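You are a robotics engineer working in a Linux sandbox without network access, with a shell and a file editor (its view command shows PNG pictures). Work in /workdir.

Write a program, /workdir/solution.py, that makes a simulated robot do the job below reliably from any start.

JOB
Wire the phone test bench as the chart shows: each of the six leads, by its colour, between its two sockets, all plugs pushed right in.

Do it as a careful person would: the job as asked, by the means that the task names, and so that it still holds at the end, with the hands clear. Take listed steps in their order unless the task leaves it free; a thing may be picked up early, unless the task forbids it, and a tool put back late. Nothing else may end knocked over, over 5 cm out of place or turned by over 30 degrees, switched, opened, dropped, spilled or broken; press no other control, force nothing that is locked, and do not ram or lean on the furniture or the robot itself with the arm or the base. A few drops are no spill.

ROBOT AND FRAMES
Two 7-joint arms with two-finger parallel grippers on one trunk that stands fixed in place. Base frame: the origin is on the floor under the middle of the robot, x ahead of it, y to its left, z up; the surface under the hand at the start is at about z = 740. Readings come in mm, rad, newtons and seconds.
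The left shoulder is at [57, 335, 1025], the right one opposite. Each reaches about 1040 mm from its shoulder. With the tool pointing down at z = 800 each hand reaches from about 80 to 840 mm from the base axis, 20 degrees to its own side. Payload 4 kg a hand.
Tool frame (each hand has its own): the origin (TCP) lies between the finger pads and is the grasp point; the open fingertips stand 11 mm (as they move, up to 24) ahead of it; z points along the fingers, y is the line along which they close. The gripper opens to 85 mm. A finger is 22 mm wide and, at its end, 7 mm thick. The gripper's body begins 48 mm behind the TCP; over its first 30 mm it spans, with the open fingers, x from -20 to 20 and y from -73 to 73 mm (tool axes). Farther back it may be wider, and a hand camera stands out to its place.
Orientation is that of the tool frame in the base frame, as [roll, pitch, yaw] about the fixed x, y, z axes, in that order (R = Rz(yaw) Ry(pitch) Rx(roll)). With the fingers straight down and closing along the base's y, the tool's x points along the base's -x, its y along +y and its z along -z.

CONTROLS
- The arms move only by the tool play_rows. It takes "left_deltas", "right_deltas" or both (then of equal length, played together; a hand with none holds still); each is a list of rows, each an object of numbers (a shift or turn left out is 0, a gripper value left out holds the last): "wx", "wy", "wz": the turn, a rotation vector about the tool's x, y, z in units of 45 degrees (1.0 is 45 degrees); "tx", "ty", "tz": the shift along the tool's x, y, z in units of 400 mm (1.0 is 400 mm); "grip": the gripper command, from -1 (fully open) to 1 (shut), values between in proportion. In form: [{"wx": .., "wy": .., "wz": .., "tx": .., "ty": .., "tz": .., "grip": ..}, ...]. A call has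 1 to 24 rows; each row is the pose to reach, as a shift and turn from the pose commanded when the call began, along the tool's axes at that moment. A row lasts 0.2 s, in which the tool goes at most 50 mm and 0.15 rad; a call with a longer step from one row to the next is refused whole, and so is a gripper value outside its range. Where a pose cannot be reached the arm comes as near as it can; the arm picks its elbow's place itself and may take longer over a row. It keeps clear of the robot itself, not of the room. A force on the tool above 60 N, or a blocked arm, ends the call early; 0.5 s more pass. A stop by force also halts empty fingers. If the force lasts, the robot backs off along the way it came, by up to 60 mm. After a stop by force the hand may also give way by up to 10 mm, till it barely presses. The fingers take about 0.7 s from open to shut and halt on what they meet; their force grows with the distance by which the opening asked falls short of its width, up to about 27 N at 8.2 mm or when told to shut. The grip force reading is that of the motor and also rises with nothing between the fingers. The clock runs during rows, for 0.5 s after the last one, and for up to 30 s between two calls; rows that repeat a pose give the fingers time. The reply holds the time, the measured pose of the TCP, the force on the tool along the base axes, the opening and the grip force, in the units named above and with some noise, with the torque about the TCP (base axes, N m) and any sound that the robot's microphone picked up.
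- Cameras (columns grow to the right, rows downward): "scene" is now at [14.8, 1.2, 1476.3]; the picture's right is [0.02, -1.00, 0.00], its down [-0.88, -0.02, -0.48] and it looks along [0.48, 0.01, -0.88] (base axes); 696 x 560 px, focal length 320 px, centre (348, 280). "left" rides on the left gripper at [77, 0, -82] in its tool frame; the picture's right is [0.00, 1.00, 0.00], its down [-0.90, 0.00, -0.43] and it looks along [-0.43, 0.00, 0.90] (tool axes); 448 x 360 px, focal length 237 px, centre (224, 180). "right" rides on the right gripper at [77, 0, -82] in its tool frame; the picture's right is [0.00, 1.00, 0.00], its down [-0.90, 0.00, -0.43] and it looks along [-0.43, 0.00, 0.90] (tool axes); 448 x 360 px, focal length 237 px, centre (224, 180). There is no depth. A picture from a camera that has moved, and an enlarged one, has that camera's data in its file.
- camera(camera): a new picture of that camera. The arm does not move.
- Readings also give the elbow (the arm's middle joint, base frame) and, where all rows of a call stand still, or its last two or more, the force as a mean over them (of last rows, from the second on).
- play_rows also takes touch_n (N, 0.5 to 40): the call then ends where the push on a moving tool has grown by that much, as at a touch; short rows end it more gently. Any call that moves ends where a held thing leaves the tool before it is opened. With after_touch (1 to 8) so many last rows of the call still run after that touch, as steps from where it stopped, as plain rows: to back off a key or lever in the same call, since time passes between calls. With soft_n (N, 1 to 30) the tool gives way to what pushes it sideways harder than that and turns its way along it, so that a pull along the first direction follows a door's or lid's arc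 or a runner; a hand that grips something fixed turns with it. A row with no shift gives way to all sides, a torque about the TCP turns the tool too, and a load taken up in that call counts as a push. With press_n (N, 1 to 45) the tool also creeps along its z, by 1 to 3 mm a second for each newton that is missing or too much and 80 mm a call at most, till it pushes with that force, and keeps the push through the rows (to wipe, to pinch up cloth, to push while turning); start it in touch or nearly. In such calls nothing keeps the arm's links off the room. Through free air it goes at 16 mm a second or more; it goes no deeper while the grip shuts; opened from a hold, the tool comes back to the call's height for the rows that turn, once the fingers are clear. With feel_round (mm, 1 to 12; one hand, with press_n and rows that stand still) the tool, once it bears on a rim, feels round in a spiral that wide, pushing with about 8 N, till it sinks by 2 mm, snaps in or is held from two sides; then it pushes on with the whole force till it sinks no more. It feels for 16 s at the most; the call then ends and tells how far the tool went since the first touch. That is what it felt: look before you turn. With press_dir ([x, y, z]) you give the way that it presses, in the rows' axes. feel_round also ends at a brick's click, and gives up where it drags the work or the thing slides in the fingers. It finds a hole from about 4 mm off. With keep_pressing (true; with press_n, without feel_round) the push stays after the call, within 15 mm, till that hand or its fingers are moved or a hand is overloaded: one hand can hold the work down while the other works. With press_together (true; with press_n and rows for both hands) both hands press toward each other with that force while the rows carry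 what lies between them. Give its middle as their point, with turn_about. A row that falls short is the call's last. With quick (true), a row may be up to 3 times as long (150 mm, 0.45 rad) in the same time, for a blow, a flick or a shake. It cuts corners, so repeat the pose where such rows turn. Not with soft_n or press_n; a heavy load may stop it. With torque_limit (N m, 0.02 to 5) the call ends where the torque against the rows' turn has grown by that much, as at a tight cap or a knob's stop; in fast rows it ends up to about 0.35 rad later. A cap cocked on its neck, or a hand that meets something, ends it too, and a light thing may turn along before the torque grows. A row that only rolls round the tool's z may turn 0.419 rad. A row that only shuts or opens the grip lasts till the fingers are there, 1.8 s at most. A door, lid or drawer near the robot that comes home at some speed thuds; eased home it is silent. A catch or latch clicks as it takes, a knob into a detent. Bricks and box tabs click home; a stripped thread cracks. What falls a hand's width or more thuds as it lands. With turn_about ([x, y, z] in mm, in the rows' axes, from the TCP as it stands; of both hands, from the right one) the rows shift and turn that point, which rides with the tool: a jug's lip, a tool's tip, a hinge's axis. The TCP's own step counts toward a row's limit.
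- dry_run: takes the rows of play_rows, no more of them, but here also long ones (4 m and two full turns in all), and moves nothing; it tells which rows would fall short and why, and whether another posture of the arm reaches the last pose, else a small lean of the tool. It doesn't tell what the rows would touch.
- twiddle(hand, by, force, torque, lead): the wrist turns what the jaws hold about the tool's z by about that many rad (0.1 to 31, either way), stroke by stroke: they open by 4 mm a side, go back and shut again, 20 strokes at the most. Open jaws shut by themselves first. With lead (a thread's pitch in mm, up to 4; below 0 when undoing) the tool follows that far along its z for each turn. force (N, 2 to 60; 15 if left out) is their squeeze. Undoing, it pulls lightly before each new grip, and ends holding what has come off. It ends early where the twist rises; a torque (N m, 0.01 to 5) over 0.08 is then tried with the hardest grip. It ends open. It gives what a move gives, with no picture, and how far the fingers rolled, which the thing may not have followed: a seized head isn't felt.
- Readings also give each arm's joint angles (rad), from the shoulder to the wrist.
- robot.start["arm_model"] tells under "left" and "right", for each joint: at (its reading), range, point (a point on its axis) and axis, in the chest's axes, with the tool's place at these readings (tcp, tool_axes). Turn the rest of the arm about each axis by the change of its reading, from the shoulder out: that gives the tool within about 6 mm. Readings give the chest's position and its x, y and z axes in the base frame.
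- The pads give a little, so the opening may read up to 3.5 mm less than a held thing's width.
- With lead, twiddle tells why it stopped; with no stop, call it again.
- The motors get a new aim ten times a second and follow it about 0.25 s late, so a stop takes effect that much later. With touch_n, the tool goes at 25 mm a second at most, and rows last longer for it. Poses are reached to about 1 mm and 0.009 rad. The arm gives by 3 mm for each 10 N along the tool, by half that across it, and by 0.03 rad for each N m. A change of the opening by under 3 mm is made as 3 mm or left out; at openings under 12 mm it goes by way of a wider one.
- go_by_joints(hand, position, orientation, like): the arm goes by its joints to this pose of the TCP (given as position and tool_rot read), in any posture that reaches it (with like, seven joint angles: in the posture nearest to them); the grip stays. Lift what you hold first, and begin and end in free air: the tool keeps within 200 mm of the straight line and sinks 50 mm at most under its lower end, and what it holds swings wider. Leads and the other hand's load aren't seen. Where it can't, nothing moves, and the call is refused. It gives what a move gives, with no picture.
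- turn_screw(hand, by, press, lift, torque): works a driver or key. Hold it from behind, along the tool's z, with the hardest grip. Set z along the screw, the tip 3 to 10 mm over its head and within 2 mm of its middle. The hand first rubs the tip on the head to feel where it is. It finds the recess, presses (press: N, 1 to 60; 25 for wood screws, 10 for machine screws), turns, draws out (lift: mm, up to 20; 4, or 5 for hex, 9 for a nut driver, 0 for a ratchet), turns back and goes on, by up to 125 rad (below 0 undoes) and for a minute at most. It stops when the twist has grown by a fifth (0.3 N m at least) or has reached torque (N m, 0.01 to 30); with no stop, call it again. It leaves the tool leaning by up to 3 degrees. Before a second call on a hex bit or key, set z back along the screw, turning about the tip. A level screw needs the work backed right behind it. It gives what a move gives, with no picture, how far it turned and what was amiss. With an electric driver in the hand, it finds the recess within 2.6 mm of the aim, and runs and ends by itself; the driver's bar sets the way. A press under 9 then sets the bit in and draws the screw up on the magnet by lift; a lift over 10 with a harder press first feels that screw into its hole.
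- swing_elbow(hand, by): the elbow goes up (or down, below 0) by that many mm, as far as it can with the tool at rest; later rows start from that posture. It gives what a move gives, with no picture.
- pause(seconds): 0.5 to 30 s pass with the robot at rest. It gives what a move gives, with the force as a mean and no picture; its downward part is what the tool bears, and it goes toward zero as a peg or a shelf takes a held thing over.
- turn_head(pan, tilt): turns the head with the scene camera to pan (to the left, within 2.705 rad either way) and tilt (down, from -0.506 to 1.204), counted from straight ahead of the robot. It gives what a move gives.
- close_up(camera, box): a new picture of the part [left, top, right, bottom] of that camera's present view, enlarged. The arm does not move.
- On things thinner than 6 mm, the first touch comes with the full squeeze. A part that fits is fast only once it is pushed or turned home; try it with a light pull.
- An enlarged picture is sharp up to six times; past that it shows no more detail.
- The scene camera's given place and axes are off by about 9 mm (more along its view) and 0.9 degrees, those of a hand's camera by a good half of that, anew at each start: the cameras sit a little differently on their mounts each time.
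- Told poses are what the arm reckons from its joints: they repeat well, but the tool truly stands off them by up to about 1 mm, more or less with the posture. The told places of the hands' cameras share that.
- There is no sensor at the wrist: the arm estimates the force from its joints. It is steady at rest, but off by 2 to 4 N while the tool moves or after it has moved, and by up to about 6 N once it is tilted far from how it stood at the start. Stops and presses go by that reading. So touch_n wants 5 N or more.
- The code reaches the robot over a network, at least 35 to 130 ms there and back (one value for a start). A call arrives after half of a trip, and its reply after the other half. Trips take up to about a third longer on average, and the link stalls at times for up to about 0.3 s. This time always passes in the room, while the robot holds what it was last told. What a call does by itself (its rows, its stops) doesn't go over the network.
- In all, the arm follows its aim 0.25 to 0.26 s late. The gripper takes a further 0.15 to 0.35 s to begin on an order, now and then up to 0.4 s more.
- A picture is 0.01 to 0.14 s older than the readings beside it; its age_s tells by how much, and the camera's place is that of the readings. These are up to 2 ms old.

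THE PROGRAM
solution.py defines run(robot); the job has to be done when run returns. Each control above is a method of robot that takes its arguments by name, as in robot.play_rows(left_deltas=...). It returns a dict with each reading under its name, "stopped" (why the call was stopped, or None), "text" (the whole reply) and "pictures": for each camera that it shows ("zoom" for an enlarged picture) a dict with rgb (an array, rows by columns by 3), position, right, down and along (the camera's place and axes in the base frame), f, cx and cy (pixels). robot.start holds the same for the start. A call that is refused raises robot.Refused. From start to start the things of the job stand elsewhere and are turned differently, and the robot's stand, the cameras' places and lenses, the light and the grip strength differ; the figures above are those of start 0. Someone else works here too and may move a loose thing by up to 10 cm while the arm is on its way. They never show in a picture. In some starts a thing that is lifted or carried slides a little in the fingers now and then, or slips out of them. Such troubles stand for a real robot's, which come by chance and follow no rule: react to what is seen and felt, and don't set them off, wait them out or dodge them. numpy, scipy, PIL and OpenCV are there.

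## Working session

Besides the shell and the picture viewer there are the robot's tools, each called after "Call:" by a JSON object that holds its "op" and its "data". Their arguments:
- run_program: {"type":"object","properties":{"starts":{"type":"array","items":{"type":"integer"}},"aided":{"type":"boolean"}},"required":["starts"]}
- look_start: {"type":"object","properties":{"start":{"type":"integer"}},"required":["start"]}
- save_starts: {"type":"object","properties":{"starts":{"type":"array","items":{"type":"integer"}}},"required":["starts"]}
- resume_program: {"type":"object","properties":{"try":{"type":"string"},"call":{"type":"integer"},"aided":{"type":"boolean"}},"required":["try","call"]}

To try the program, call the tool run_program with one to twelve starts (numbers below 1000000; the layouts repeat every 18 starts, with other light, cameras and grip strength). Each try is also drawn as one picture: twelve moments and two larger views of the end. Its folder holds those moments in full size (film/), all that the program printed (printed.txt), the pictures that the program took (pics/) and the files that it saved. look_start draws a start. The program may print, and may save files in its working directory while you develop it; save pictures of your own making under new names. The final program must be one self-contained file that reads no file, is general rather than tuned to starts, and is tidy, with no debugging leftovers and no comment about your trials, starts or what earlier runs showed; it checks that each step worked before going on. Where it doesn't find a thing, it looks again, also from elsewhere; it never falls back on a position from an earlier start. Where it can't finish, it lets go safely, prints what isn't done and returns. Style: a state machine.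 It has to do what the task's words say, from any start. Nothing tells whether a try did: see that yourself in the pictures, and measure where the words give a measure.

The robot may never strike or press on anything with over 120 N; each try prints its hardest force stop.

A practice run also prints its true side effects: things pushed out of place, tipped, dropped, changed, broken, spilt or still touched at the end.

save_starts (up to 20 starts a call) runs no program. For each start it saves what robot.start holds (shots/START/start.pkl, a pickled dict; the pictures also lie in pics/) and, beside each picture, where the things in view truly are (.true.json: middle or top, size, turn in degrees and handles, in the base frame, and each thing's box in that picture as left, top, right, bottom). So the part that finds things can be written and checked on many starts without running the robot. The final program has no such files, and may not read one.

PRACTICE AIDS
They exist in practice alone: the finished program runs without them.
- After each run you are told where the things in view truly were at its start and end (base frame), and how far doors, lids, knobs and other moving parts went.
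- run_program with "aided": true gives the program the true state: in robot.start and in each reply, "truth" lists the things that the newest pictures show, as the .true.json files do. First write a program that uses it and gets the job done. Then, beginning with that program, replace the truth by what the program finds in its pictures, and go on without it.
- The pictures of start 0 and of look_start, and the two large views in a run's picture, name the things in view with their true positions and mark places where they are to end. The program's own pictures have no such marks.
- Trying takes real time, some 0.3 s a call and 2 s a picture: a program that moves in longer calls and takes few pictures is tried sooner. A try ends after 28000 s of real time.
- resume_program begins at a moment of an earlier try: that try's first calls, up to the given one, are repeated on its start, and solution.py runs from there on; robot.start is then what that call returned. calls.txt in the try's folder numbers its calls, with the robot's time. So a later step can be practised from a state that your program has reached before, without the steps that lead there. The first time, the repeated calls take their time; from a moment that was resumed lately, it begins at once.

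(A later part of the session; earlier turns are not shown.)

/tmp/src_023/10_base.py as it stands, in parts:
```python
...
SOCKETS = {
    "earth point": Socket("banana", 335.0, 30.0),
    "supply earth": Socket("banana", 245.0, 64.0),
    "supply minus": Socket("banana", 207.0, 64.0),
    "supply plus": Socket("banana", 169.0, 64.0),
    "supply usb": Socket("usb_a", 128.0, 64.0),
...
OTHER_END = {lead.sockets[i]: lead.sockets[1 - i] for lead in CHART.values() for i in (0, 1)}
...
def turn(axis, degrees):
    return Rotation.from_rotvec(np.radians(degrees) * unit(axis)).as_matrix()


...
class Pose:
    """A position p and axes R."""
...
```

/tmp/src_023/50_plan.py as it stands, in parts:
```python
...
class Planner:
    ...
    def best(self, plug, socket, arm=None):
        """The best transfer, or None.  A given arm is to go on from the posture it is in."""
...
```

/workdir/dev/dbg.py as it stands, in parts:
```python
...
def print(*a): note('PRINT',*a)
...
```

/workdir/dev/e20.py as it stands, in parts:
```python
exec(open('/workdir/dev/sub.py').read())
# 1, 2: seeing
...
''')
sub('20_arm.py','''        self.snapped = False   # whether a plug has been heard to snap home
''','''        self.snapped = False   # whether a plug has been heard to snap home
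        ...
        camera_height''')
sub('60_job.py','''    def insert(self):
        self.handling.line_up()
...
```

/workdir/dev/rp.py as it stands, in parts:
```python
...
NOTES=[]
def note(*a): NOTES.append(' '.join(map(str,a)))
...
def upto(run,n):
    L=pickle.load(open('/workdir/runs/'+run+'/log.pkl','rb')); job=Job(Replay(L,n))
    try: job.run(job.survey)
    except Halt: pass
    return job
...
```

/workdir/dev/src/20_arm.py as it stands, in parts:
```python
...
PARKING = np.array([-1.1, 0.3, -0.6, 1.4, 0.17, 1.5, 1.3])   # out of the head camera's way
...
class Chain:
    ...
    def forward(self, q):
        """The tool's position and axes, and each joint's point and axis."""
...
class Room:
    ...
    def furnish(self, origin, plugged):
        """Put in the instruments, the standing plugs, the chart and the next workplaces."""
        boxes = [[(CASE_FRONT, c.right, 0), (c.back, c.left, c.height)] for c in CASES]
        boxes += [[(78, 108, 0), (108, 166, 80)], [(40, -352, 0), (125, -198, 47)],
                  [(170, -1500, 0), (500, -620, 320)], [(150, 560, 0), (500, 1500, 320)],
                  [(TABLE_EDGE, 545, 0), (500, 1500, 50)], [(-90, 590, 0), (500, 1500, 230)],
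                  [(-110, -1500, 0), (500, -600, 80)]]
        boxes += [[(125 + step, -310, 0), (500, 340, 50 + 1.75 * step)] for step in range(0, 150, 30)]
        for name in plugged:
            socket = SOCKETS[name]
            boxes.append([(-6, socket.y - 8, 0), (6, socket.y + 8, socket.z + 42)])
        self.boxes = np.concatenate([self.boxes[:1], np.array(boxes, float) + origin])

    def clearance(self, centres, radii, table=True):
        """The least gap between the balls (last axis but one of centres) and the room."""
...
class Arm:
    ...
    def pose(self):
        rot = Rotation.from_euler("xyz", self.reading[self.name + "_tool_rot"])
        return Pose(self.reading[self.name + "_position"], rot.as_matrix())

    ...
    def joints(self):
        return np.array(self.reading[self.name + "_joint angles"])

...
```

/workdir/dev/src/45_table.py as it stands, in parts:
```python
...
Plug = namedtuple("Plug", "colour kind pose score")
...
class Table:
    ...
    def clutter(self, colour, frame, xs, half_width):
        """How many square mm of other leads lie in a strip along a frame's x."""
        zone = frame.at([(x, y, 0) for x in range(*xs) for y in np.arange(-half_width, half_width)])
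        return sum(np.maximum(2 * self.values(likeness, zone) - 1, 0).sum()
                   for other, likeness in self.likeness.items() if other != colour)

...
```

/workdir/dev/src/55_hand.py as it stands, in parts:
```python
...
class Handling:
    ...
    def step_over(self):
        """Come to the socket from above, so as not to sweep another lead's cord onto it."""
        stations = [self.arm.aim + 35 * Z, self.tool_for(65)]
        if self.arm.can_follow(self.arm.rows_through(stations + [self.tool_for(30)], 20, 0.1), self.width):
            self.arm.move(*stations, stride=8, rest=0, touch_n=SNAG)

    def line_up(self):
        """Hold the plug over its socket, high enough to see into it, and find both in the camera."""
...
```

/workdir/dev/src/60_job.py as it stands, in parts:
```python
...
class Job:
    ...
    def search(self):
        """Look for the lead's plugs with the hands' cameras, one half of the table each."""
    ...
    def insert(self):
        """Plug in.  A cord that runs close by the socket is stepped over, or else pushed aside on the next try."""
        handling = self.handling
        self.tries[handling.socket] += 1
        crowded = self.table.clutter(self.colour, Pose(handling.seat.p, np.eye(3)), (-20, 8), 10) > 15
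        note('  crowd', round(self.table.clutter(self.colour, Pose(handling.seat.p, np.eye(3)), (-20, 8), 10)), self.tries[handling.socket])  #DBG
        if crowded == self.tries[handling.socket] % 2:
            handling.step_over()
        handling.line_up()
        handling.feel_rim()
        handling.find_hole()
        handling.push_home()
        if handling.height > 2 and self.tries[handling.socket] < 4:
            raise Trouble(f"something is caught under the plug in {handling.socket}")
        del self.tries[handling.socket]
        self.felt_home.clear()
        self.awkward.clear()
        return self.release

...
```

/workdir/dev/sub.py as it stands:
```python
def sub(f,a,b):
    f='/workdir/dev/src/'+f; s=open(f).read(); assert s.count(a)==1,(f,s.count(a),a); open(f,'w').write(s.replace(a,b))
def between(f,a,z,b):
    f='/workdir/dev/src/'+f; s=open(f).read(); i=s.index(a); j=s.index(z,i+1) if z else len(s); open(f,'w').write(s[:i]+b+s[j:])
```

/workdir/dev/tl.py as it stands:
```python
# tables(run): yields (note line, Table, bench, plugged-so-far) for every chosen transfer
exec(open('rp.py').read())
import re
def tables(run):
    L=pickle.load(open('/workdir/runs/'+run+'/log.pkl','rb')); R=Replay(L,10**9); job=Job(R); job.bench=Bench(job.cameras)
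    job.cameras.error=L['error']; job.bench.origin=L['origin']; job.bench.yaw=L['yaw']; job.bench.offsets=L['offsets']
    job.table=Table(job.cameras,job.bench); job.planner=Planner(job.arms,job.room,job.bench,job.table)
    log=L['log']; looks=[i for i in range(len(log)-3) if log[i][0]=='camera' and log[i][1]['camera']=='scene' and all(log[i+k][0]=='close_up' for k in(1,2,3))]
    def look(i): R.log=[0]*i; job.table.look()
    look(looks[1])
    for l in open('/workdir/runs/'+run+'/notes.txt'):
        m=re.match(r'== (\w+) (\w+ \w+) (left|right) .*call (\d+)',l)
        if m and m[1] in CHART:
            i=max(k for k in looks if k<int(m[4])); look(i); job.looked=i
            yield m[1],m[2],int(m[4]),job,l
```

View /tmp/a.png

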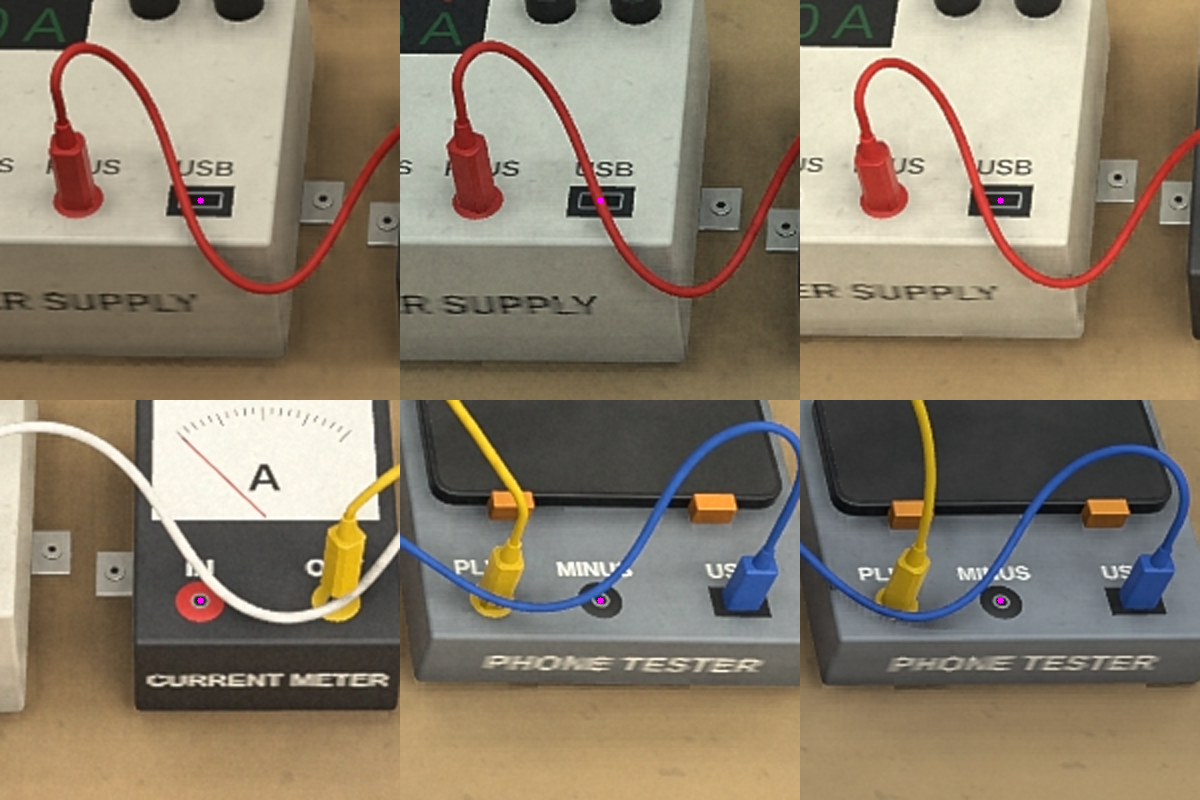

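```bash
cd /workdir/dev; cat > e21.py <<'E'
exec(open('/workdir/dev/sub.py').read())
between('60_job.py','''        crowded = self.table.clutter''','''        handling.line_up()''','''        clutter = self.table.clutter(self.colour, Pose(handling.seat.p, np.eye(3)), (-20, 8), 10)
        may_trap_cord = handling.plug.kind == "banana" and clutter > 20
        note('  crowd', round(clutter), self.tries[handling.socket])  #DBG
        if may_trap_cord == self.tries[handling.socket] % 2:
            handling.step_over()
''')
sub('60_job.py','''A cord that runs close by the socket is stepped over, or else pushed aside on the next try."""''','''A cord close by the socket is stepped over or pushed aside, by turns."""''')
sub('20_arm.py','''            boxes.append([(-6, socket.y - 8, 0), (6, socket.y + 8, socket.z + 42)])
''','''            boxes.append([(-6, socket.y - 8, 0), (6, socket.y + 8, socket.z + 42)])
            if OTHER_END[name] in plugged and SOCKETS[OTHER_END[name]].y > socket.y and ARCH:
                boxes.append([(25, socket.y, 0), (110, SOCKETS[OTHER_END[name]].y, 140)])
''')
E
python3 e21.py; cat > t51.py <<'E'
exec(open('tl.py').read())
def put(a,q):
    p,R=a.chain.forward(q)[:2]
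    a.reading=dict(a.reading,**{a.name+'_joint angles':q,a.name+'_position':p,a.name+'_tool_rot':Rotation.from_matrix(R).as_euler('xyz')}); a.aim=a.pose
for run in sys.argv[1:]:
    seq=[]; out=[]; n=0
    for colour,socket,call,job,l in tables(run):
        for a in job.arms: put(a,PARKING)
        m=re.search(r'\[(.*?)\] (\S+)',l); p=np.array(m[1].split(),float)+job.bench.origin
        plug=Plug(colour,SOCKETS[socket].kind,Pose(p,turn(Z,float(m[2]))),1)
        plugged=[s for s in seq if s!=socket]; seq.append(socket); r=[]
        for ARCH in (0,1):
            job.room.furnish(job.bench.origin,set(plugged)); t=job.planner.best(plug,socket); r.append(t and (round(t.cost,1),t.lean))
        n+=1
        if r[0]!=r[1]: out.append(f'{colour} {socket} {m[1]} {m[2]} {r}')
    print(run,n,*out,sep='\n   ',flush=True)
E
(python3 t51.py $(cd ../runs; ls -d 023_*) > /tmp/o1.txt &  python3 t51.py $(cd ../runs; ls -d 022_* 020_*) > /tmp/o2.txt; wait); cat /tmp/o1.txt /tmp/o2.txt | tr '\n' ' ' | sed 's/ 02/\n02/g'
```

```text
023_start43    15    white tester in  -58.15 -174.09    4.45 -100 [(2.5, 30), (2.8, 30)]    blue phone usb -145.23 -324.1     4.45 -160 [(2.2, 45), (2.4, 45)]    blue phone usb -142.56 -323.02    4.45 -165 [(2.4, 45), (2.6, 45)]    blue phone usb -149.99 -382.1     4.45 -140 [(1.5, 45), (1.8, 45)]
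023_start46    12    white tester in -128.46 -158.92    4.45 -125 [(1.4, 45), (1.6, 45)]
023_start47    12    blue phone usb  -82.51 -413.36    4.45 -115 [(2.7, 45), (3.1, 45)]    white tester in -159.35 -121.19    4.45 -135 [(1.4, 45), (1.7, 45)]
023_start48    13    white tester in -142.38 -154.92    4.45 -125 [(1.4, 45), (1.6, 45)]    blue phone usb -115.82 -359.08    4.45 -140 [(1.9, 45), (2.0, 37)]
023_start49    13
023_start51    12    blue phone usb -149.34 -374.84    4.45 -135 [(2.3, 53), None]
023_start52    12    white tester in -110.59 -166.65    4.45 -120 [(1.3, 45), (1.5, 45)]    blue phone usb -151.35 -373.03    4.45 -135 [(2.6, 53), None]
023_start54    13    white tester in -130.57 -159.23    4.45 -130 [(1.3, 45), (1.6, 45)]    blue phone usb -182.96 -342.12    4.45 -145 [(3.2, 61), None]
023_start55    13    white tester in -178.26  309.74    4.45 140 [(1.7, 45), (1.8, 45)]    blue phone usb -206.   -331.3     4.45 -145 [(2.9, 61), None]
023_start62    12
023_start68    13    white supply usb -171.95   93.71    4.45 145 [(1.2, 45), (1.4, 45)]
023_start77    28    blue tester out -148.02 -103.07    4.45 170 [(3.1, 30), (3.2, 30)]    blue tester out -148.03 -102.07    4.45 170 [(3.1, 30), (3.2, 30)]    blue tester out -158.22 -181.78    4.45 -140 [(1.4, 45), (1.8, 45)]    blue tester out -158.22 -181.78    4.45 -140 [(1.4, 45), (1.8, 45)]
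020_start24    12    white supply usb -145.6   127.63    4.45 125 [(1.3, 45), (1.5, 45)]    blue phone usb -130.29 -381.17    4.45 -135 [(2.0, 53), None]
020_start25    12    blue phone usb -145.79 -326.13    4.45 -155 [(1.6, 45), (3.0, 45)]
020_start28    13    white tester in -130.45 -158.91    4.45 -125 [(1.4, 45), (1.6, 45)]    black supply minus -135.46  233.26    5.5  110 [(2.1, 53), (2.3, 37)]    blue phone usb  -49.   -425.75    4.45 -95 [(1.4, 45), (1.5, 45)]
020_start29    12    blue phone usb  -83.5  -412.38    4.45 -115 [(2.8, 45), (3.2, 45)]    white tester in -128.55 -134.67    4.45 -125 [(1.3, 45), (1.6, 45)]
020_start30    14    white tester in -142.38 -153.91    4.45 -125 [(1.4, 45), (1.6, 45)]    white tester in -138.1  -140.72    4.45 -160 [(3.1, 30), (3.2, 30)]    blue phone usb -118.38 -314.38    4.45 -115 [(1.4, 45), (1.5, 45)]    blue tester out -121.06  -60.      4.45 135 [(1.5, 45), (2.0, 37)]
020_start32    12    white supply usb -140.44   85.42    4.45 135 [(1.3, 45), (1.6, 45)]
020_start33    12    white supply usb -210.22   66.55    4.45 140 [(1.2, 45), (1.3, 45)]    blue phone usb -154.1  -369.96    4.45 -140 [(2.3, 53), None]
020_start35    18    yellow meter out -141.59   80.74    5.5  130 [(1.7, 45), (1.9, 37)]    yellow meter out -156.5   -33.88    5.5  -135 [(1.4, 45), (1.7, 45)]
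022_start36    13    white tester in -128.55 -161.23    4.45 -130 [(1.3, 45), (1.6, 45)]    blue phone usb -196.73 -332.8     4.45 -145 [(3.6, 61), None]
022_start37    12    blue phone usb -177.23 -338.83    4.45 -160 [(3.6, 61), None]
022_start39    12    white tester in -105.46 -171.64    4.45 -120 [(1.5, 45), (1.7, 45)]    yellow phone plus -174.4  -227.14    5.5  -140 [(1.8, 45), (2.2, 45)]    blue phone usb -103.93 -353.6     4.45 -135 [(1.6, 45), (3.5, 37)]
022_start40    13    white tester in -108.53 -162.14    4.45 -125 [(1.6, 45), (2.1, 37)]    blue phone usb -151.89 -370.84    4.45 -140 [(2.1, 53), None]
022_start42    14    yellow phone plus  -49.82 -110.      5.5  -45 [(2.1, 45), (2.2, 45)]    yellow phone plus  -51.72 -111.82    5.5  -50 [(2.0, 45), (2.1, 45)]    white supply usb -127.57  136.67    4.45 125 [(1.2, 45), (1.5, 45)]
022_start44    14    white tester in  -62.46 -169.83    4.45 -105 [(2.6, 37), (3.1, 30)]    blue phone usb -218.13 -323.52    4.45 -175 [(3.3, 61), (3.9, 61)]    blue phone usb -208.28 -321.78    4.45 -175 [(3.5, 61), (3.9, 61)]    green supply earth -178.57  111.19    5.5  -85 [(3.0, 61), (3.1, 61)]    black phone minus  -85.5  -222.25    5.5  -110 [(1.3, 45), (1.5, 45)]
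022_start50    15    white supply usb -142.86   93.71    4.45 145 [(1.3, 45), (1.8, 37)]    blue phone usb -181.93 -323.98    4.45 -145 [(1.6, 45), (1.7, 45)]
022_start59    13    blue tester out -52.62 -13.93   4.45 60 [(2.6, 30), (2.6, 53)]    blue phone usb -191.86 -321.85    4.45 -155 [(3.3, 61), None] 
```

```bash
cd /workdir/dev; cat > e22.py <<'E'
exec(open('/workdir/dev/sub.py').read())
sub('20_arm.py','''            if OTHER_END[name] in plugged and SOCKETS[OTHER_END[name]].y > socket.y and ARCH:
                boxes.append([(25, socket.y, 0), (110, SOCKETS[OTHER_END[name]].y, 140)])
''','')
E
python3 e22.py; ./build.sh final && python3 lint.py; ./build.sh; cat > t52.py <<'E'
exec(open('rp.py').read())
os.environ['X']='1'
for run in ['023_start46']:
    job=upto(run,110); print(len(job.robot.log)); print('\n'.join(NOTES[-25:]))
E
python3 t52.py; rm -rf /tmp/src_025; cp -r src /tmp/src_025
```

```text
built
once __add__
once __matmul__
once __sub__
attrs never read set()
built
110
  fine [-114.27   77.64    5.2 ] [ 0.01 -0.08  1.  ] 0.79 moved [ 0.02  0.05 -0.3 ] flat 5.271788852685404 0.8
  grip 45 1.2 10.9 [0.24 0.14 0.  ] 0.98 None [ 4.76 -0.   34.07]
  free [-48.86 278.37   5.5 ] [94, 110, 115] [False, False, False]
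  hold [ 0.5 -0.5  0. ] -0.5 10.9 [-0.4 -1.2 -1.4]
  lay [-177.51  184.46    5.  ] 0 0 66
  crowd 0 1
  hold [0.   0.12 0.  ] -0.2 10.9 [0.6 0.8 1.8]
  socket [-0.26  0.21 -0.  ] 0.94
  rim 0.2 [-2.   1.7  7.3]
  poke 4.0 3.58 [0.9 0.6 1.6]
  poke 6.5 4.44 [0.2 1.5 3.1]
  found 0 0.0 -0.9
  push 1.0 [-5.66  0.13  0.1 ] [-2.5  2.2  7.2] False
  push -0.5 [-5.4   0.13  0.04] [-2.8  2.5  8.4] False
  push -2.0 [-5.24  0.11 -0.11] [-3.5  2.7  9.8] False
  push -3.5 [-4.94  0.24 -0.21] [-3.7  2.7 11. ] False
  push -5.0 [-4.5   0.24 -0.29] [-3.   3.  12.3] False
  push -6.5 [-0.05  0.21 -0.35] [-0.1  0.7 10.5] True
  push -8.0 [-0.05  0.24 -0.35] [-1.2  2.1 12.6] True
  push -9.5 [-0.05  0.24 -0.35] [-2.   2.4 14.3] True
  withdraw [-0.71 -0.    0.71] None [-1.1  0.9  1.2]
plugs {'red': [[-144.0, 212.0, 6.0, 145, 0.92]]}
== red supply plus left 37 2.8 [-144.12  212.14    5.5 ] 145 floor 0.8 call 99 196.2
  fine [-144.63  213.88    5.75] [ 0.01 -0.06  1.  ] 0.91 moved [-0.51  1.74  0.25] flat 5.6591896371171515 0.92
  grip 37 3.1 10.9 [ 0.48 -0.45  0.  ] 0.98 None [ 7.68 -0.   32.62]
```

Call:
{"op": "run_program", "data": {"starts": [68,77,43,55,57,58,60,61,63,64,65,66]}}

```text
start 68: the program ran to its end; ended at 1554 s after 843 calls; force stops 0; side effects: none; picture: runs/025_start68/film.png
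truly, at the start (base frame, mm): black lead middle [290.0, 148.0, 742.0]; black plug middle [291.0, 467.0, 745.0], turned -1.0 degrees; black plug middle [284.0, -172.0, 745.0], turned 179.0 degrees; green lead middle [351.0, 350.0, 743.0]; green plug middle [363.0, 499.0, 745.0], turned -5.0 degrees; green plug middle [337.0, 201.0, 745.0], turned 175.0 degrees; white lead middle [468.0, -191.0, 742.0]; white plug middle [463.0, 1.0, 744.0], turned 2.0 degrees; white plug middle [471.0, -383.0, 744.0], turned -179.0 degrees; red lead middle [413.0, 290.0, 743.0]; red plug middle [422.0, 449.0, 745.0], turned -4.0 degrees; red plug middle [402.0, 131.0, 745.0], turned 176.0 degrees; blue lead middle [384.0, -55.0, 742.0]; blue plug middle [334.0, 115.0, 744.0], turned 16.0 degrees; blue plug middle [431.0, -225.0, 744.0], turned -164.0 degrees; yellow lead middle [442.0, 87.0, 742.0]
truly, at the end (base frame, mm): black lead middle [503.0, 27.0, 811.0]; black plug middle [510.0, 257.0, 815.0], turned 115.0 degrees; black plug middle [510.0, -215.0, 785.0], turned 91.0 degrees; green lead middle [520.0, 360.0, 874.0]; green plug middle [510.0, 385.0, 781.0], turned -5.0 degrees; green plug middle [510.0, 295.0, 815.0], turned 115.0 degrees; white lead middle [515.0, 47.0, 842.0]; white plug middle [510.0, 178.0, 817.0], turned 90.0 degrees; white plug middle [510.0, -44.0, 785.0], turned 90.0 degrees; red lead middle [544.0, 166.0, 863.0]; red plug middle [510.0, 219.0, 815.0], turned 89.0 degrees; red plug middle [510.0, 89.0, 797.0], turned 90.0 degrees; blue lead middle [523.0, -175.0, 804.0]; blue plug middle [511.0, -85.0, 785.0], turned 90.0 degrees; blue plug middle [510.0, -269.0, 788.0], turned 90.0 degrees; yellow lead middle [556.0, -55.0, 835.0]

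start 77: the program ran to its end; ended at 1028 s after 607 calls; force stops 0; side effects: none; picture: runs/025_start77/film.png
truly, at the start (base frame, mm): black lead middle [310.0, -94.0, 742.0]; black plug middle [360.0, 217.0, 746.0], turned -30.0 degrees; black plug middle [296.0, -414.0, 745.0], turned 179.0 degrees; green lead middle [326.0, 225.0, 743.0]; green plug middle [326.0, 375.0, 745.0], turned -1.0 degrees; green plug middle [313.0, 78.0, 749.0], turned 168.0 degrees; white lead middle [348.0, -237.0, 742.0]; white plug middle [338.0, -45.0, 744.0], turned -2.0 degrees; white plug middle [371.0, -427.0, 744.0], turned -172.0 degrees; red lead middle [357.0, 150.0, 743.0]; red plug middle [309.0, 302.0, 746.0], turned 17.0 degrees; red plug middle [405.0, -3.0, 745.0], turned -163.0 degrees; blue lead middle [454.0, -226.0, 742.0]; blue plug middle [460.0, -49.0, 744.0], turned -2.0 degrees; blue plug middle [445.0, -402.0, 744.0], turned 178.0 degrees; yellow lead middle [420.0, 36.0, 742.0]
truly, at the end (base frame, mm): black lead middle [500.0, -79.0, 805.0]; black plug middle [510.0, 157.0, 815.0], turned 90.0 degrees; black plug middle [510.0, -315.0, 785.0], turned 43.0 degrees; green lead middle [516.0, 261.0, 874.0]; green plug middle [510.0, 285.0, 781.0], turned 40.0 degrees; green plug middle [510.0, 195.0, 815.0], turned 115.0 degrees; white lead middle [516.0, -33.0, 825.0]; white plug middle [510.0, 78.0, 817.0], turned 89.0 degrees; white plug middle [510.0, -144.0, 785.0], turned 91.0 degrees; red lead middle [509.0, 70.0, 827.0]; red plug middle [510.0, 119.0, 815.0], turned 90.0 degrees; red plug middle [510.0, -11.0, 797.0], turned 150.0 degrees; blue lead middle [521.0, -267.0, 809.0]; blue plug middle [510.0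, -186.0, 785.0], turned 91.0 degrees; blue plug middle [510.0, -369.0, 788.0], turned 90.0 degrees; yellow lead middle [548.0, -155.0, 868.0]

start 43: the program ran to its end; ended at 1439 s after 823 calls; force stops 0; side effects: none; picture: runs/025_start43/film.png
truly, at the start (base frame, mm): black lead middle [380.0, -36.0, 742.0]; black plug middle [377.0, 284.0, 745.0], turned 0.0 degrees; black plug middle [381.0, -355.0, 745.0], turned -180.0 degrees; green lead middle [444.0, 254.0, 743.0]; green plug middle [459.0, 402.0, 745.0], turned -6.0 degrees; green plug middle [428.0, 105.0, 745.0], turned 174.0 degrees; white lead middle [521.0, -215.0, 742.0]; white plug middle [527.0, -24.0, 744.0], turned 5.0 degrees; white plug middle [492.0, -405.0, 744.0], turned 169.0 degrees; red lead middle [541.0, 298.0, 743.0]; red plug middle [573.0, 454.0, 745.0], turned -12.0 degrees; red plug middle [506.0, 142.0, 745.0], turned 168.0 degrees; blue lead middle [470.0, -88.0, 742.0]; blue plug middle [465.0, 89.0, 744.0], turned 1.0 degrees; blue plug middle [473.0, -264.0, 744.0], turned -179.0 degrees; yellow lead middle [567.0, -54.0, 742.0]
truly, at the end (base frame, mm): black lead middle [604.0, -27.0, 812.0]; black plug middle [610.0, 207.0, 815.0], turned 89.0 degrees; black plug middle [610.0, -265.0, 785.0], turned 91.0 degrees; green lead middle [626.0, 310.0, 871.0]; green plug middle [610.0, 335.0, 781.0], turned 90.0 degrees; green plug middle [610.0, 245.0, 815.0], turned 91.0 degrees; white lead middle [621.0, 18.0, 836.0]; white plug middle [610.0, 128.0, 817.0], turned 90.0 degrees; white plug middle [610.0, -94.0, 785.0], turned 91.0 degrees; red lead middle [640.0, 118.0, 865.0]; red plug middle [610.0, 169.0, 815.0], turned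 91.0 degrees; red plug middle [610.0, 39.0, 797.0], turned 90.0 degrees; blue lead middle [614.0, -240.0, 810.0]; blue plug middle [610.0, -135.0, 785.0], turned 90.0 degrees; blue plug middle [611.0, -319.0, 789.0], turned 90.0 degrees; yellow lead middle [651.0, -99.0, 812.0]

start 55: the program ran to its end; ended at 1277 s after 653 calls; force stops 0; side effects: none; picture: runs/025_start55/film.png
truly, at the start (base frame, mm): black lead middle [306.0, -31.0, 742.0]; black plug middle [286.0, 288.0, 745.0], turned 3.0 degrees; black plug middle [322.0, -350.0, 745.0], turned -177.0 degrees; green lead middle [345.0, 117.0, 743.0]; green plug middle [344.0, 266.0, 745.0], turned 0.0 degrees; green plug middle [344.0, -33.0, 745.0], turned 180.0 degrees; white lead middle [460.0, -323.0, 742.0]; white plug middle [454.0, -131.0, 744.0], turned 1.0 degrees; white plug middle [463.0, -515.0, 744.0], turned -179.0 degrees; red lead middle [438.0, 175.0, 743.0]; red plug middle [414.0, 332.0, 745.0], turned 8.0 degrees; red plug middle [461.0, 17.0, 745.0], turned -172.0 degrees; blue lead middle [385.0, -309.0, 742.0]; blue plug middle [381.0, -133.0, 744.0], turned 1.0 degrees; blue plug middle [386.0, -485.0, 744.0], turned -179.0 degrees; yellow lead middle [430.0, -91.0, 742.0]
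truly, at the end (base frame, mm): black lead middle [499.0, -121.0, 801.0]; black plug middle [510.0, 107.0, 815.0], turned 90.0 degrees; black plug middle [510.0, -365.0, 785.0], turned 115.0 degrees; green lead middle [521.0, 213.0, 872.0]; green plug middle [510.0, 235.0, 781.0], turned 115.0 degrees; green plug middle [510.0, 145.0, 815.0], turned 115.0 degrees; white lead middle [514.0, -67.0, 817.0]; white plug middle [510.0, 28.0, 817.0], turned 90.0 degrees; white plug middle [510.0, -194.0, 785.0], turned -90.0 degrees; red lead middle [542.0, 7.0, 869.0]; red plug middle [510.0, 69.0, 815.0], turned 90.0 degrees; red plug middle [510.0, -61.0, 797.0], turned 154.0 degrees; blue lead middle [521.0, -336.0, 808.0]; blue plug middle [510.0, -236.0, 785.0], turned 90.0 degrees; blue plug middle [511.0, -419.0, 788.0], turned 90.0 degrees; yellow lead middle [553.0, -200.0, 834.0]

start 57: the program ran to its end; ended at 1167 s after 690 calls; force stops 0; side effects: none; picture: runs/025_start57/film.png
truly, at the start (base frame, mm): black lead middle [408.0, -59.0, 743.0]; black plug middle [474.0, 247.0, 745.0], turned -32.0 degrees; black plug middle [392.0, -377.0, 745.0], turned 178.0 degrees; green lead middle [414.0, 234.0, 743.0]; green plug middle [394.0, 382.0, 745.0], turned 7.0 degrees; green plug middle [432.0, 86.0, 745.0], turned -173.0 degrees; white lead middle [437.0, -273.0, 742.0]; white plug middle [431.0, -82.0, 744.0], turned 2.0 degrees; white plug middle [441.0, -466.0, 744.0], turned -179.0 degrees; red lead middle [520.0, 68.0, 744.0]; red plug middle [481.0, 220.0, 745.0], turned -1.0 degrees; red plug middle [579.0, -79.0, 745.0], turned -162.0 degrees; blue lead middle [511.0, -181.0, 742.0]; blue plug middle [498.0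, -5.0, 744.0], turned 4.0 degrees; blue plug middle [514.0, -357.0, 744.0], turned -180.0 degrees; yellow lead middle [542.0, -48.0, 742.0]
truly, at the end (base frame, mm): black lead middle [600.0, -79.0, 807.0]; black plug middle [610.0, 157.0, 815.0], turned 90.0 degrees; black plug middle [610.0, -315.0, 785.0], turned 45.0 degrees; green lead middle [621.0, 264.0, 871.0]; green plug middle [610.0, 285.0, 781.0], turned 65.0 degrees; green plug middle [610.0, 195.0, 815.0], turned 90.0 degrees; white lead middle [617.0, -45.0, 836.0]; white plug middle [610.0, 78.0, 817.0], turned 90.0 degrees; white plug middle [610.0, -144.0, 785.0], turned 90.0 degrees; red lead middle [643.0, 46.0, 869.0]; red plug middle [610.0, 119.0, 815.0], turned 91.0 degrees; red plug middle [610.0, -11.0, 797.0], turned 135.0 degrees; blue lead middle [619.0, -277.0, 869.0]; blue plug middle [610.0, -186.0, 785.0], turned 90.0 degrees; blue plug middle [610.0, -369.0, 788.0], turned 89.0 degrees; yellow lead middle [639.0, -172.0, 881.0]

start 58: the program ran to its end; ended at 1102 s after 616 calls; force stops 0; side effects: none; picture: runs/025_start58/film.png
truly, at the start (base frame, mm): black lead middle [367.0, -35.0, 743.0]; black plug middle [354.0, 284.0, 745.0], turned -2.0 degrees; black plug middle [378.0, -355.0, 745.0], turned -178.0 degrees; green lead middle [367.0, 194.0, 743.0]; green plug middle [396.0, 341.0, 745.0], turned -11.0 degrees; green plug middle [337.0, 48.0, 745.0], turned 170.0 degrees; white lead middle [400.0, -238.0, 742.0]; white plug middle [394.0, -46.0, 744.0], turned 1.0 degrees; white plug middle [403.0, -430.0, 744.0], turned -179.0 degrees; red lead middle [485.0, 191.0, 743.0]; red plug middle [521.0, 346.0, 745.0], turned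 -13.0 degrees; red plug middle [447.0, 36.0, 745.0], turned 167.0 degrees; blue lead middle [473.0, -308.0, 742.0]; blue plug middle [436.0, -135.0, 744.0], turned 12.0 degrees; blue plug middle [507.0, -480.0, 744.0], turned -168.0 degrees; yellow lead middle [494.0, -32.0, 742.0]
truly, at the end (base frame, mm): black lead middle [555.0, -127.0, 814.0]; black plug middle [560.0, 107.0, 815.0], turned 90.0 degrees; black plug middle [560.0, -365.0, 785.0], turned 90.0 degrees; green lead middle [578.0, 210.0, 870.0]; green plug middle [560.0, 235.0, 781.0], turned 115.0 degrees; green plug middle [560.0, 145.0, 815.0], turned 91.0 degrees; white lead middle [568.0, -88.0, 832.0]; white plug middle [560.0, 28.0, 817.0], turned 90.0 degrees; white plug middle [560.0, -194.0, 785.0], turned 91.0 degrees; red lead middle [561.0, 10.0, 821.0]; red plug middle [560.0, 69.0, 815.0], turned 90.0 degrees; red plug middle [560.0, -61.0, 797.0], turned 90.0 degrees; blue lead middle [571.0, -330.0, 808.0]; blue plug middle [560.0, -236.0, 785.0], turned 90.0 degrees; blue plug middle [561.0, -419.0, 789.0], turned 91.0 degrees; yellow lead middle [606.0, -202.0, 835.0]

start 60: the program ran to its end; ended at 1172 s after 681 calls; force stops 0; side effects: none; picture: runs/025_start60/film.png
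truly, at the start (base frame, mm): black lead middle [363.0, -82.0, 742.0]; black plug middle [352.0, 237.0, 745.0], turned 2.0 degrees; black plug middle [371.0, -402.0, 745.0], turned -178.0 degrees; green lead middle [410.0, 195.0, 743.0]; green plug middle [395.0, 343.0, 745.0], turned 5.0 degrees; green plug middle [423.0, 45.0, 745.0], turned -175.0 degrees; white lead middle [491.0, -320.0, 742.0]; white plug middle [514.0, -130.0, 744.0], turned -7.0 degrees; white plug middle [466.0, -511.0, 744.0], turned 173.0 degrees; red lead middle [478.0, 170.0, 743.0]; red plug middle [484.0, 329.0, 745.0], turned -3.0 degrees; red plug middle [469.0, 10.0, 745.0], turned 177.0 degrees; blue lead middle [438.0, -276.0, 742.0]; blue plug middle [437.0, -99.0, 744.0], turned 0.0 degrees; blue plug middle [437.0, -451.0, 744.0], turned -180.0 degrees; yellow lead middle [498.0, 7.0, 742.0]
truly, at the end (base frame, mm): black lead middle [550.0, -126.0, 807.0]; black plug middle [560.0, 107.0, 815.0], turned 89.0 degrees; black plug middle [560.0, -365.0, 785.0], turned 70.0 degrees; green lead middle [578.0, 209.0, 870.0]; green plug middle [560.0, 235.0, 781.0], turned 114.0 degrees; green plug middle [560.0, 145.0, 815.0], turned 90.0 degrees; white lead middle [570.0, -88.0, 819.0]; white plug middle [560.0, 28.0, 817.0], turned 90.0 degrees; white plug middle [560.0, -194.0, 785.0], turned 90.0 degrees; red lead middle [588.0, 9.0, 876.0]; red plug middle [560.0, 69.0, 815.0], turned 90.0 degrees; red plug middle [560.0, -61.0, 797.0], turned 142.0 degrees; blue lead middle [580.0, -330.0, 863.0]; blue plug middle [560.0, -236.0, 785.0], turned 89.0 degrees; blue plug middle [560.0, -419.0, 788.0], turned 87.0 degrees; yellow lead middle [607.0, -204.0, 833.0]

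start 61: the program ran to its end; ended at 1510 s after 845 calls; force stops 0; side effects: none; picture: runs/025_start61/film.png
truly, at the start (base frame, mm): black lead middle [380.0, -36.0, 742.0]; black plug middle [377.0, 284.0, 745.0], turned 0.0 degrees; black plug middle [381.0, -355.0, 745.0], turned -180.0 degrees; green lead middle [444.0, 254.0, 743.0]; green plug middle [459.0, 402.0, 745.0], turned -6.0 degrees; green plug middle [428.0, 105.0, 745.0], turned 174.0 degrees; white lead middle [521.0, -215.0, 742.0]; white plug middle [527.0, -24.0, 744.0], turned 5.0 degrees; white plug middle [492.0, -405.0, 744.0], turned 169.0 degrees; red lead middle [541.0, 298.0, 743.0]; red plug middle [573.0, 454.0, 745.0], turned -12.0 degrees; red plug middle [506.0, 142.0, 745.0], turned 168.0 degrees; blue lead middle [470.0, -88.0, 742.0]; blue plug middle [465.0, 89.0, 744.0], turned 1.0 degrees; blue plug middle [473.0, -264.0, 744.0], turned -179.0 degrees; yellow lead middle [567.0, -54.0, 742.0]
truly, at the end (base frame, mm): black lead middle [600.0, -23.0, 806.0]; black plug middle [610.0, 207.0, 815.0], turned 135.0 degrees; black plug middle [610.0, -265.0, 785.0], turned 90.0 degrees; green lead middle [626.0, 311.0, 871.0]; green plug middle [610.0, 335.0, 781.0], turned 91.0 degrees; green plug middle [610.0, 245.0, 815.0], turned 90.0 degrees; white lead middle [640.0, 6.0, 877.0]; white plug middle [611.0, 128.0, 817.0], turned 90.0 degrees; white plug middle [611.0, -94.0, 785.0], turned 90.0 degrees; red lead middle [647.0, 116.0, 861.0]; red plug middle [610.0, 169.0, 815.0], turned 66.0 degrees; red plug middle [610.0, 39.0, 797.0], turned 91.0 degrees; blue lead middle [652.0, -236.0, 837.0]; blue plug middle [610.0, -136.0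, 785.0], turned 90.0 degrees; blue plug middle [611.0, -319.0, 788.0], turned 90.0 degrees; yellow lead middle [619.0, -112.0, 815.0]

start 63: the program ran to its end; ended at 1025 s after 592 calls; force stops 0; side effects: none; picture: runs/025_start63/film.png
truly, at the start (base frame, mm): black lead middle [421.0, -8.0, 742.0]; black plug middle [405.0, 311.0, 745.0], turned 3.0 degrees; black plug middle [434.0, -327.0, 745.0], turned -177.0 degrees; green lead middle [455.0, 187.0, 743.0]; green plug middle [461.0, 336.0, 745.0], turned -2.0 degrees; green plug middle [448.0, 37.0, 745.0], turned 178.0 degrees; white lead middle [449.0, -256.0, 742.0]; white plug middle [445.0, -64.0, 744.0], turned 1.0 degrees; white plug middle [450.0, -448.0, 744.0], turned -179.0 degrees; red lead middle [541.0, 123.0, 743.0]; red plug middle [525.0, 282.0, 745.0], turned 6.0 degrees; red plug middle [556.0, -35.0, 745.0], turned -175.0 degrees; blue lead middle [491.0, -298.0, 742.0]; blue plug middle [498.0, -121.0, 744.0], turned -2.0 degrees; blue plug middle [483.0, -474.0, 744.0], turned 178.0 degrees; yellow lead middle [546.0, -57.0, 744.0]
truly, at the end (base frame, mm): black lead middle [601.0, -73.0, 810.0]; black plug middle [610.0, 157.0, 815.0], turned 135.0 degrees; black plug middle [610.0, -315.0, 785.0], turned 90.0 degrees; green lead middle [626.0, 260.0, 871.0]; green plug middle [610.0, 285.0, 781.0], turned 90.0 degrees; green plug middle [610.0, 195.0, 815.0], turned 91.0 degrees; white lead middle [613.0, -46.0, 840.0]; white plug middle [610.0, 78.0, 817.0], turned 90.0 degrees; white plug middle [610.0, -144.0, 785.0], turned 88.0 degrees; red lead middle [643.0, 48.0, 870.0]; red plug middle [610.0, 119.0, 815.0], turned 90.0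 degrees; red plug middle [610.0, -11.0, 797.0], turned 134.0 degrees; blue lead middle [636.0, -282.0, 857.0]; blue plug middle [610.0, -186.0, 785.0], turned 90.0 degrees; blue plug middle [610.0, -369.0, 788.0], turned 89.0 degrees; yellow lead middle [655.0, -154.0, 837.0]

start 64: the program ran to its end; ended at 1195 s after 686 calls; force stops 0; side effects: none; picture: runs/025_start64/film.png
truly, at the start (base frame, mm): black lead middle [528.0, 23.0, 743.0]; black plug middle [524.0, 341.0, 745.0], turned -5.0 degrees; black plug middle [510.0, -294.0, 746.0], turned 177.0 degrees; green lead middle [410.0, 240.0, 743.0]; green plug middle [433.0, 388.0, 745.0], turned -9.0 degrees; green plug middle [385.0, 93.0, 745.0], turned 171.0 degrees; white lead middle [448.0, -94.0, 742.0]; white plug middle [469.0, 97.0, 744.0], turned -6.0 degrees; white plug middle [425.0, -285.0, 744.0], turned 174.0 degrees; red lead middle [536.0, 243.0, 744.0]; red plug middle [565.0, 400.0, 745.0], turned -10.0 degrees; red plug middle [499.0, 88.0, 746.0], turned 166.0 degrees; blue lead middle [524.0, -250.0, 742.0]; blue plug middle [480.0, -78.0, 744.0], turned 9.0 degrees; blue plug middle [566.0, -421.0, 744.0], turned -166.0 degrees; yellow lead middle [567.0, -65.0, 742.0]
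truly, at the end (base frame, mm): black lead middle [596.0, -26.0, 803.0]; black plug middle [610.0, 207.0, 815.0], turned 90.0 degrees; black plug middle [610.0, -265.0, 785.0], turned 90.0 degrees; green lead middle [627.0, 310.0, 870.0]; green plug middle [610.0, 335.0, 781.0], turned 90.0 degrees; green plug middle [610.0, 245.0, 815.0], turned 90.0 degrees; white lead middle [614.0, 6.0, 840.0]; white plug middle [610.0, 128.0, 817.0], turned 92.0 degrees; white plug middle [611.0, -94.0, 785.0], turned 91.0 degrees; red lead middle [648.0, 110.0, 834.0]; red plug middle [610.0, 169.0, 815.0], turned 90.0 degrees; red plug middle [610.0, 39.0, 797.0], turned 90.0 degrees; blue lead middle [628.0, -234.0, 866.0]; blue plug middle [610.0, -136.0, 785.0], turned 92.0 degrees; blue plug middle [610.0, -319.0, 788.0], turned 90.0 degrees; yellow lead middle [654.0, -101.0, 836.0]

start 65: the program ran to its end; ended at 1205 s after 689 calls; force stops 0; side effects: none; picture: runs/025_start65/film.png
truly, at the start (base frame, mm): black lead middle [337.0, 104.0, 742.0]; black plug middle [327.0, 424.0, 745.0], turned 1.0 degrees; black plug middle [343.0, -215.0, 745.0], turned -179.0 degrees; green lead middle [397.0, 381.0, 743.0]; green plug middle [378.0, 529.0, 745.0], turned 7.0 degrees; green plug middle [414.0, 232.0, 745.0], turned -173.0 degrees; white lead middle [474.0, -119.0, 742.0]; white plug middle [411.0, 62.0, 744.0], turned 18.0 degrees; white plug middle [531.0, -301.0, 744.0], turned -165.0 degrees; red lead middle [506.0, 278.0, 743.0]; red plug middle [503.0, 438.0, 745.0], turned 1.0 degrees; red plug middle [508.0, 119.0, 745.0], turned -179.0 degrees; blue lead middle [443.0, -155.0, 743.0]; blue plug middle [465.0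, 16.0, 744.0], turned -4.0 degrees; blue plug middle [468.0, -321.0, 744.0], turned -151.0 degrees; yellow lead middle [489.0, 146.0, 742.0]
truly, at the end (base frame, mm): black lead middle [552.0, 77.0, 809.0]; black plug middle [560.0, 307.0, 815.0], turned 135.0 degrees; black plug middle [560.0, -165.0, 785.0], turned 90.0 degrees; green lead middle [581.0, 407.0, 869.0]; green plug middle [560.0, 435.0, 781.0], turned 64.0 degrees; green plug middle [560.0, 345.0, 815.0], turned 65.0 degrees; white lead middle [566.0, 120.0, 822.0]; white plug middle [560.0, 228.0, 817.0], turned 90.0 degrees; white plug middle [560.0, 6.0, 785.0], turned 90.0 degrees; red lead middle [586.0, 189.0, 873.0]; red plug middle [560.0, 269.0, 815.0], turned 40.0 degrees; red plug middle [560.0, 139.0, 797.0], turned 135.0 degrees; blue lead middle [575.0, -138.0, 866.0]; blue plug middle [560.0, -36.0, 785.0], turned 90.0 degrees; blue plug middle [560.0, -219.0, 788.0], turned 89.0 degrees; yellow lead middle [606.0, -5.0, 834.0]

start 66: the program ran to its end; ended at 1094 s after 631 calls; force stops 0; side effects: none; picture: runs/025_start66/film.png
truly, at the start (base frame, mm): black lead middle [559.0, -112.0, 742.0]; black plug middle [518.0, 204.0, 745.0], turned 8.0 degrees; black plug middle [595.0, -430.0, 745.0], turned -173.0 degrees; green lead middle [485.0, 247.0, 743.0]; green plug middle [491.0, 396.0, 745.0], turned -3.0 degrees; green plug middle [477.0, 97.0, 745.0], turned 177.0 degrees; white lead middle [440.0, -134.0, 742.0]; white plug middle [426.0, 58.0, 744.0], turned 4.0 degrees; white plug middle [452.0, -326.0, 744.0], turned -176.0 degrees; red lead middle [563.0, 279.0, 743.0]; red plug middle [564.0, 439.0, 745.0], turned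 -1.0 degrees; red plug middle [560.0, 120.0, 745.0], turned 179.0 degrees; blue lead middle [543.0, -123.0, 742.0]; blue plug middle [533.0, 53.0, 744.0], turned 3.0 degrees; blue plug middle [549.0, -299.0, 744.0], turned -177.0 degrees; yellow lead middle [592.0, 65.0, 742.0]
truly, at the end (base frame, mm): black lead middle [650.0, -27.0, 808.0]; black plug middle [660.0, 207.0, 815.0], turned 90.0 degrees; black plug middle [660.0, -265.0, 785.0], turned 90.0 degrees; green lead middle [675.0, 310.0, 871.0]; green plug middle [660.0, 335.0, 781.0], turned 65.0 degrees; green plug middle [660.0, 245.0, 815.0], turned 90.0 degrees; white lead middle [664.0, 4.0, 841.0]; white plug middle [660.0, 128.0, 817.0], turned 90.0 degrees; white plug middle [660.0, -94.0, 785.0], turned 89.0 degrees; red lead middle [695.0, 115.0, 862.0]; red plug middle [660.0, 169.0, 815.0], turned 90.0 degrees; red plug middle [660.0, 39.0, 797.0], turned 90.0 degrees; blue lead middle [674.0, -230.0, 869.0]; blue plug middle [660.0, -136.0, 785.0], turned 89.0 degrees; blue plug middle [661.0, -319.0, 788.0], turned 89.0 degrees; yellow lead middle [705.0, -105.0, 837.0]
```

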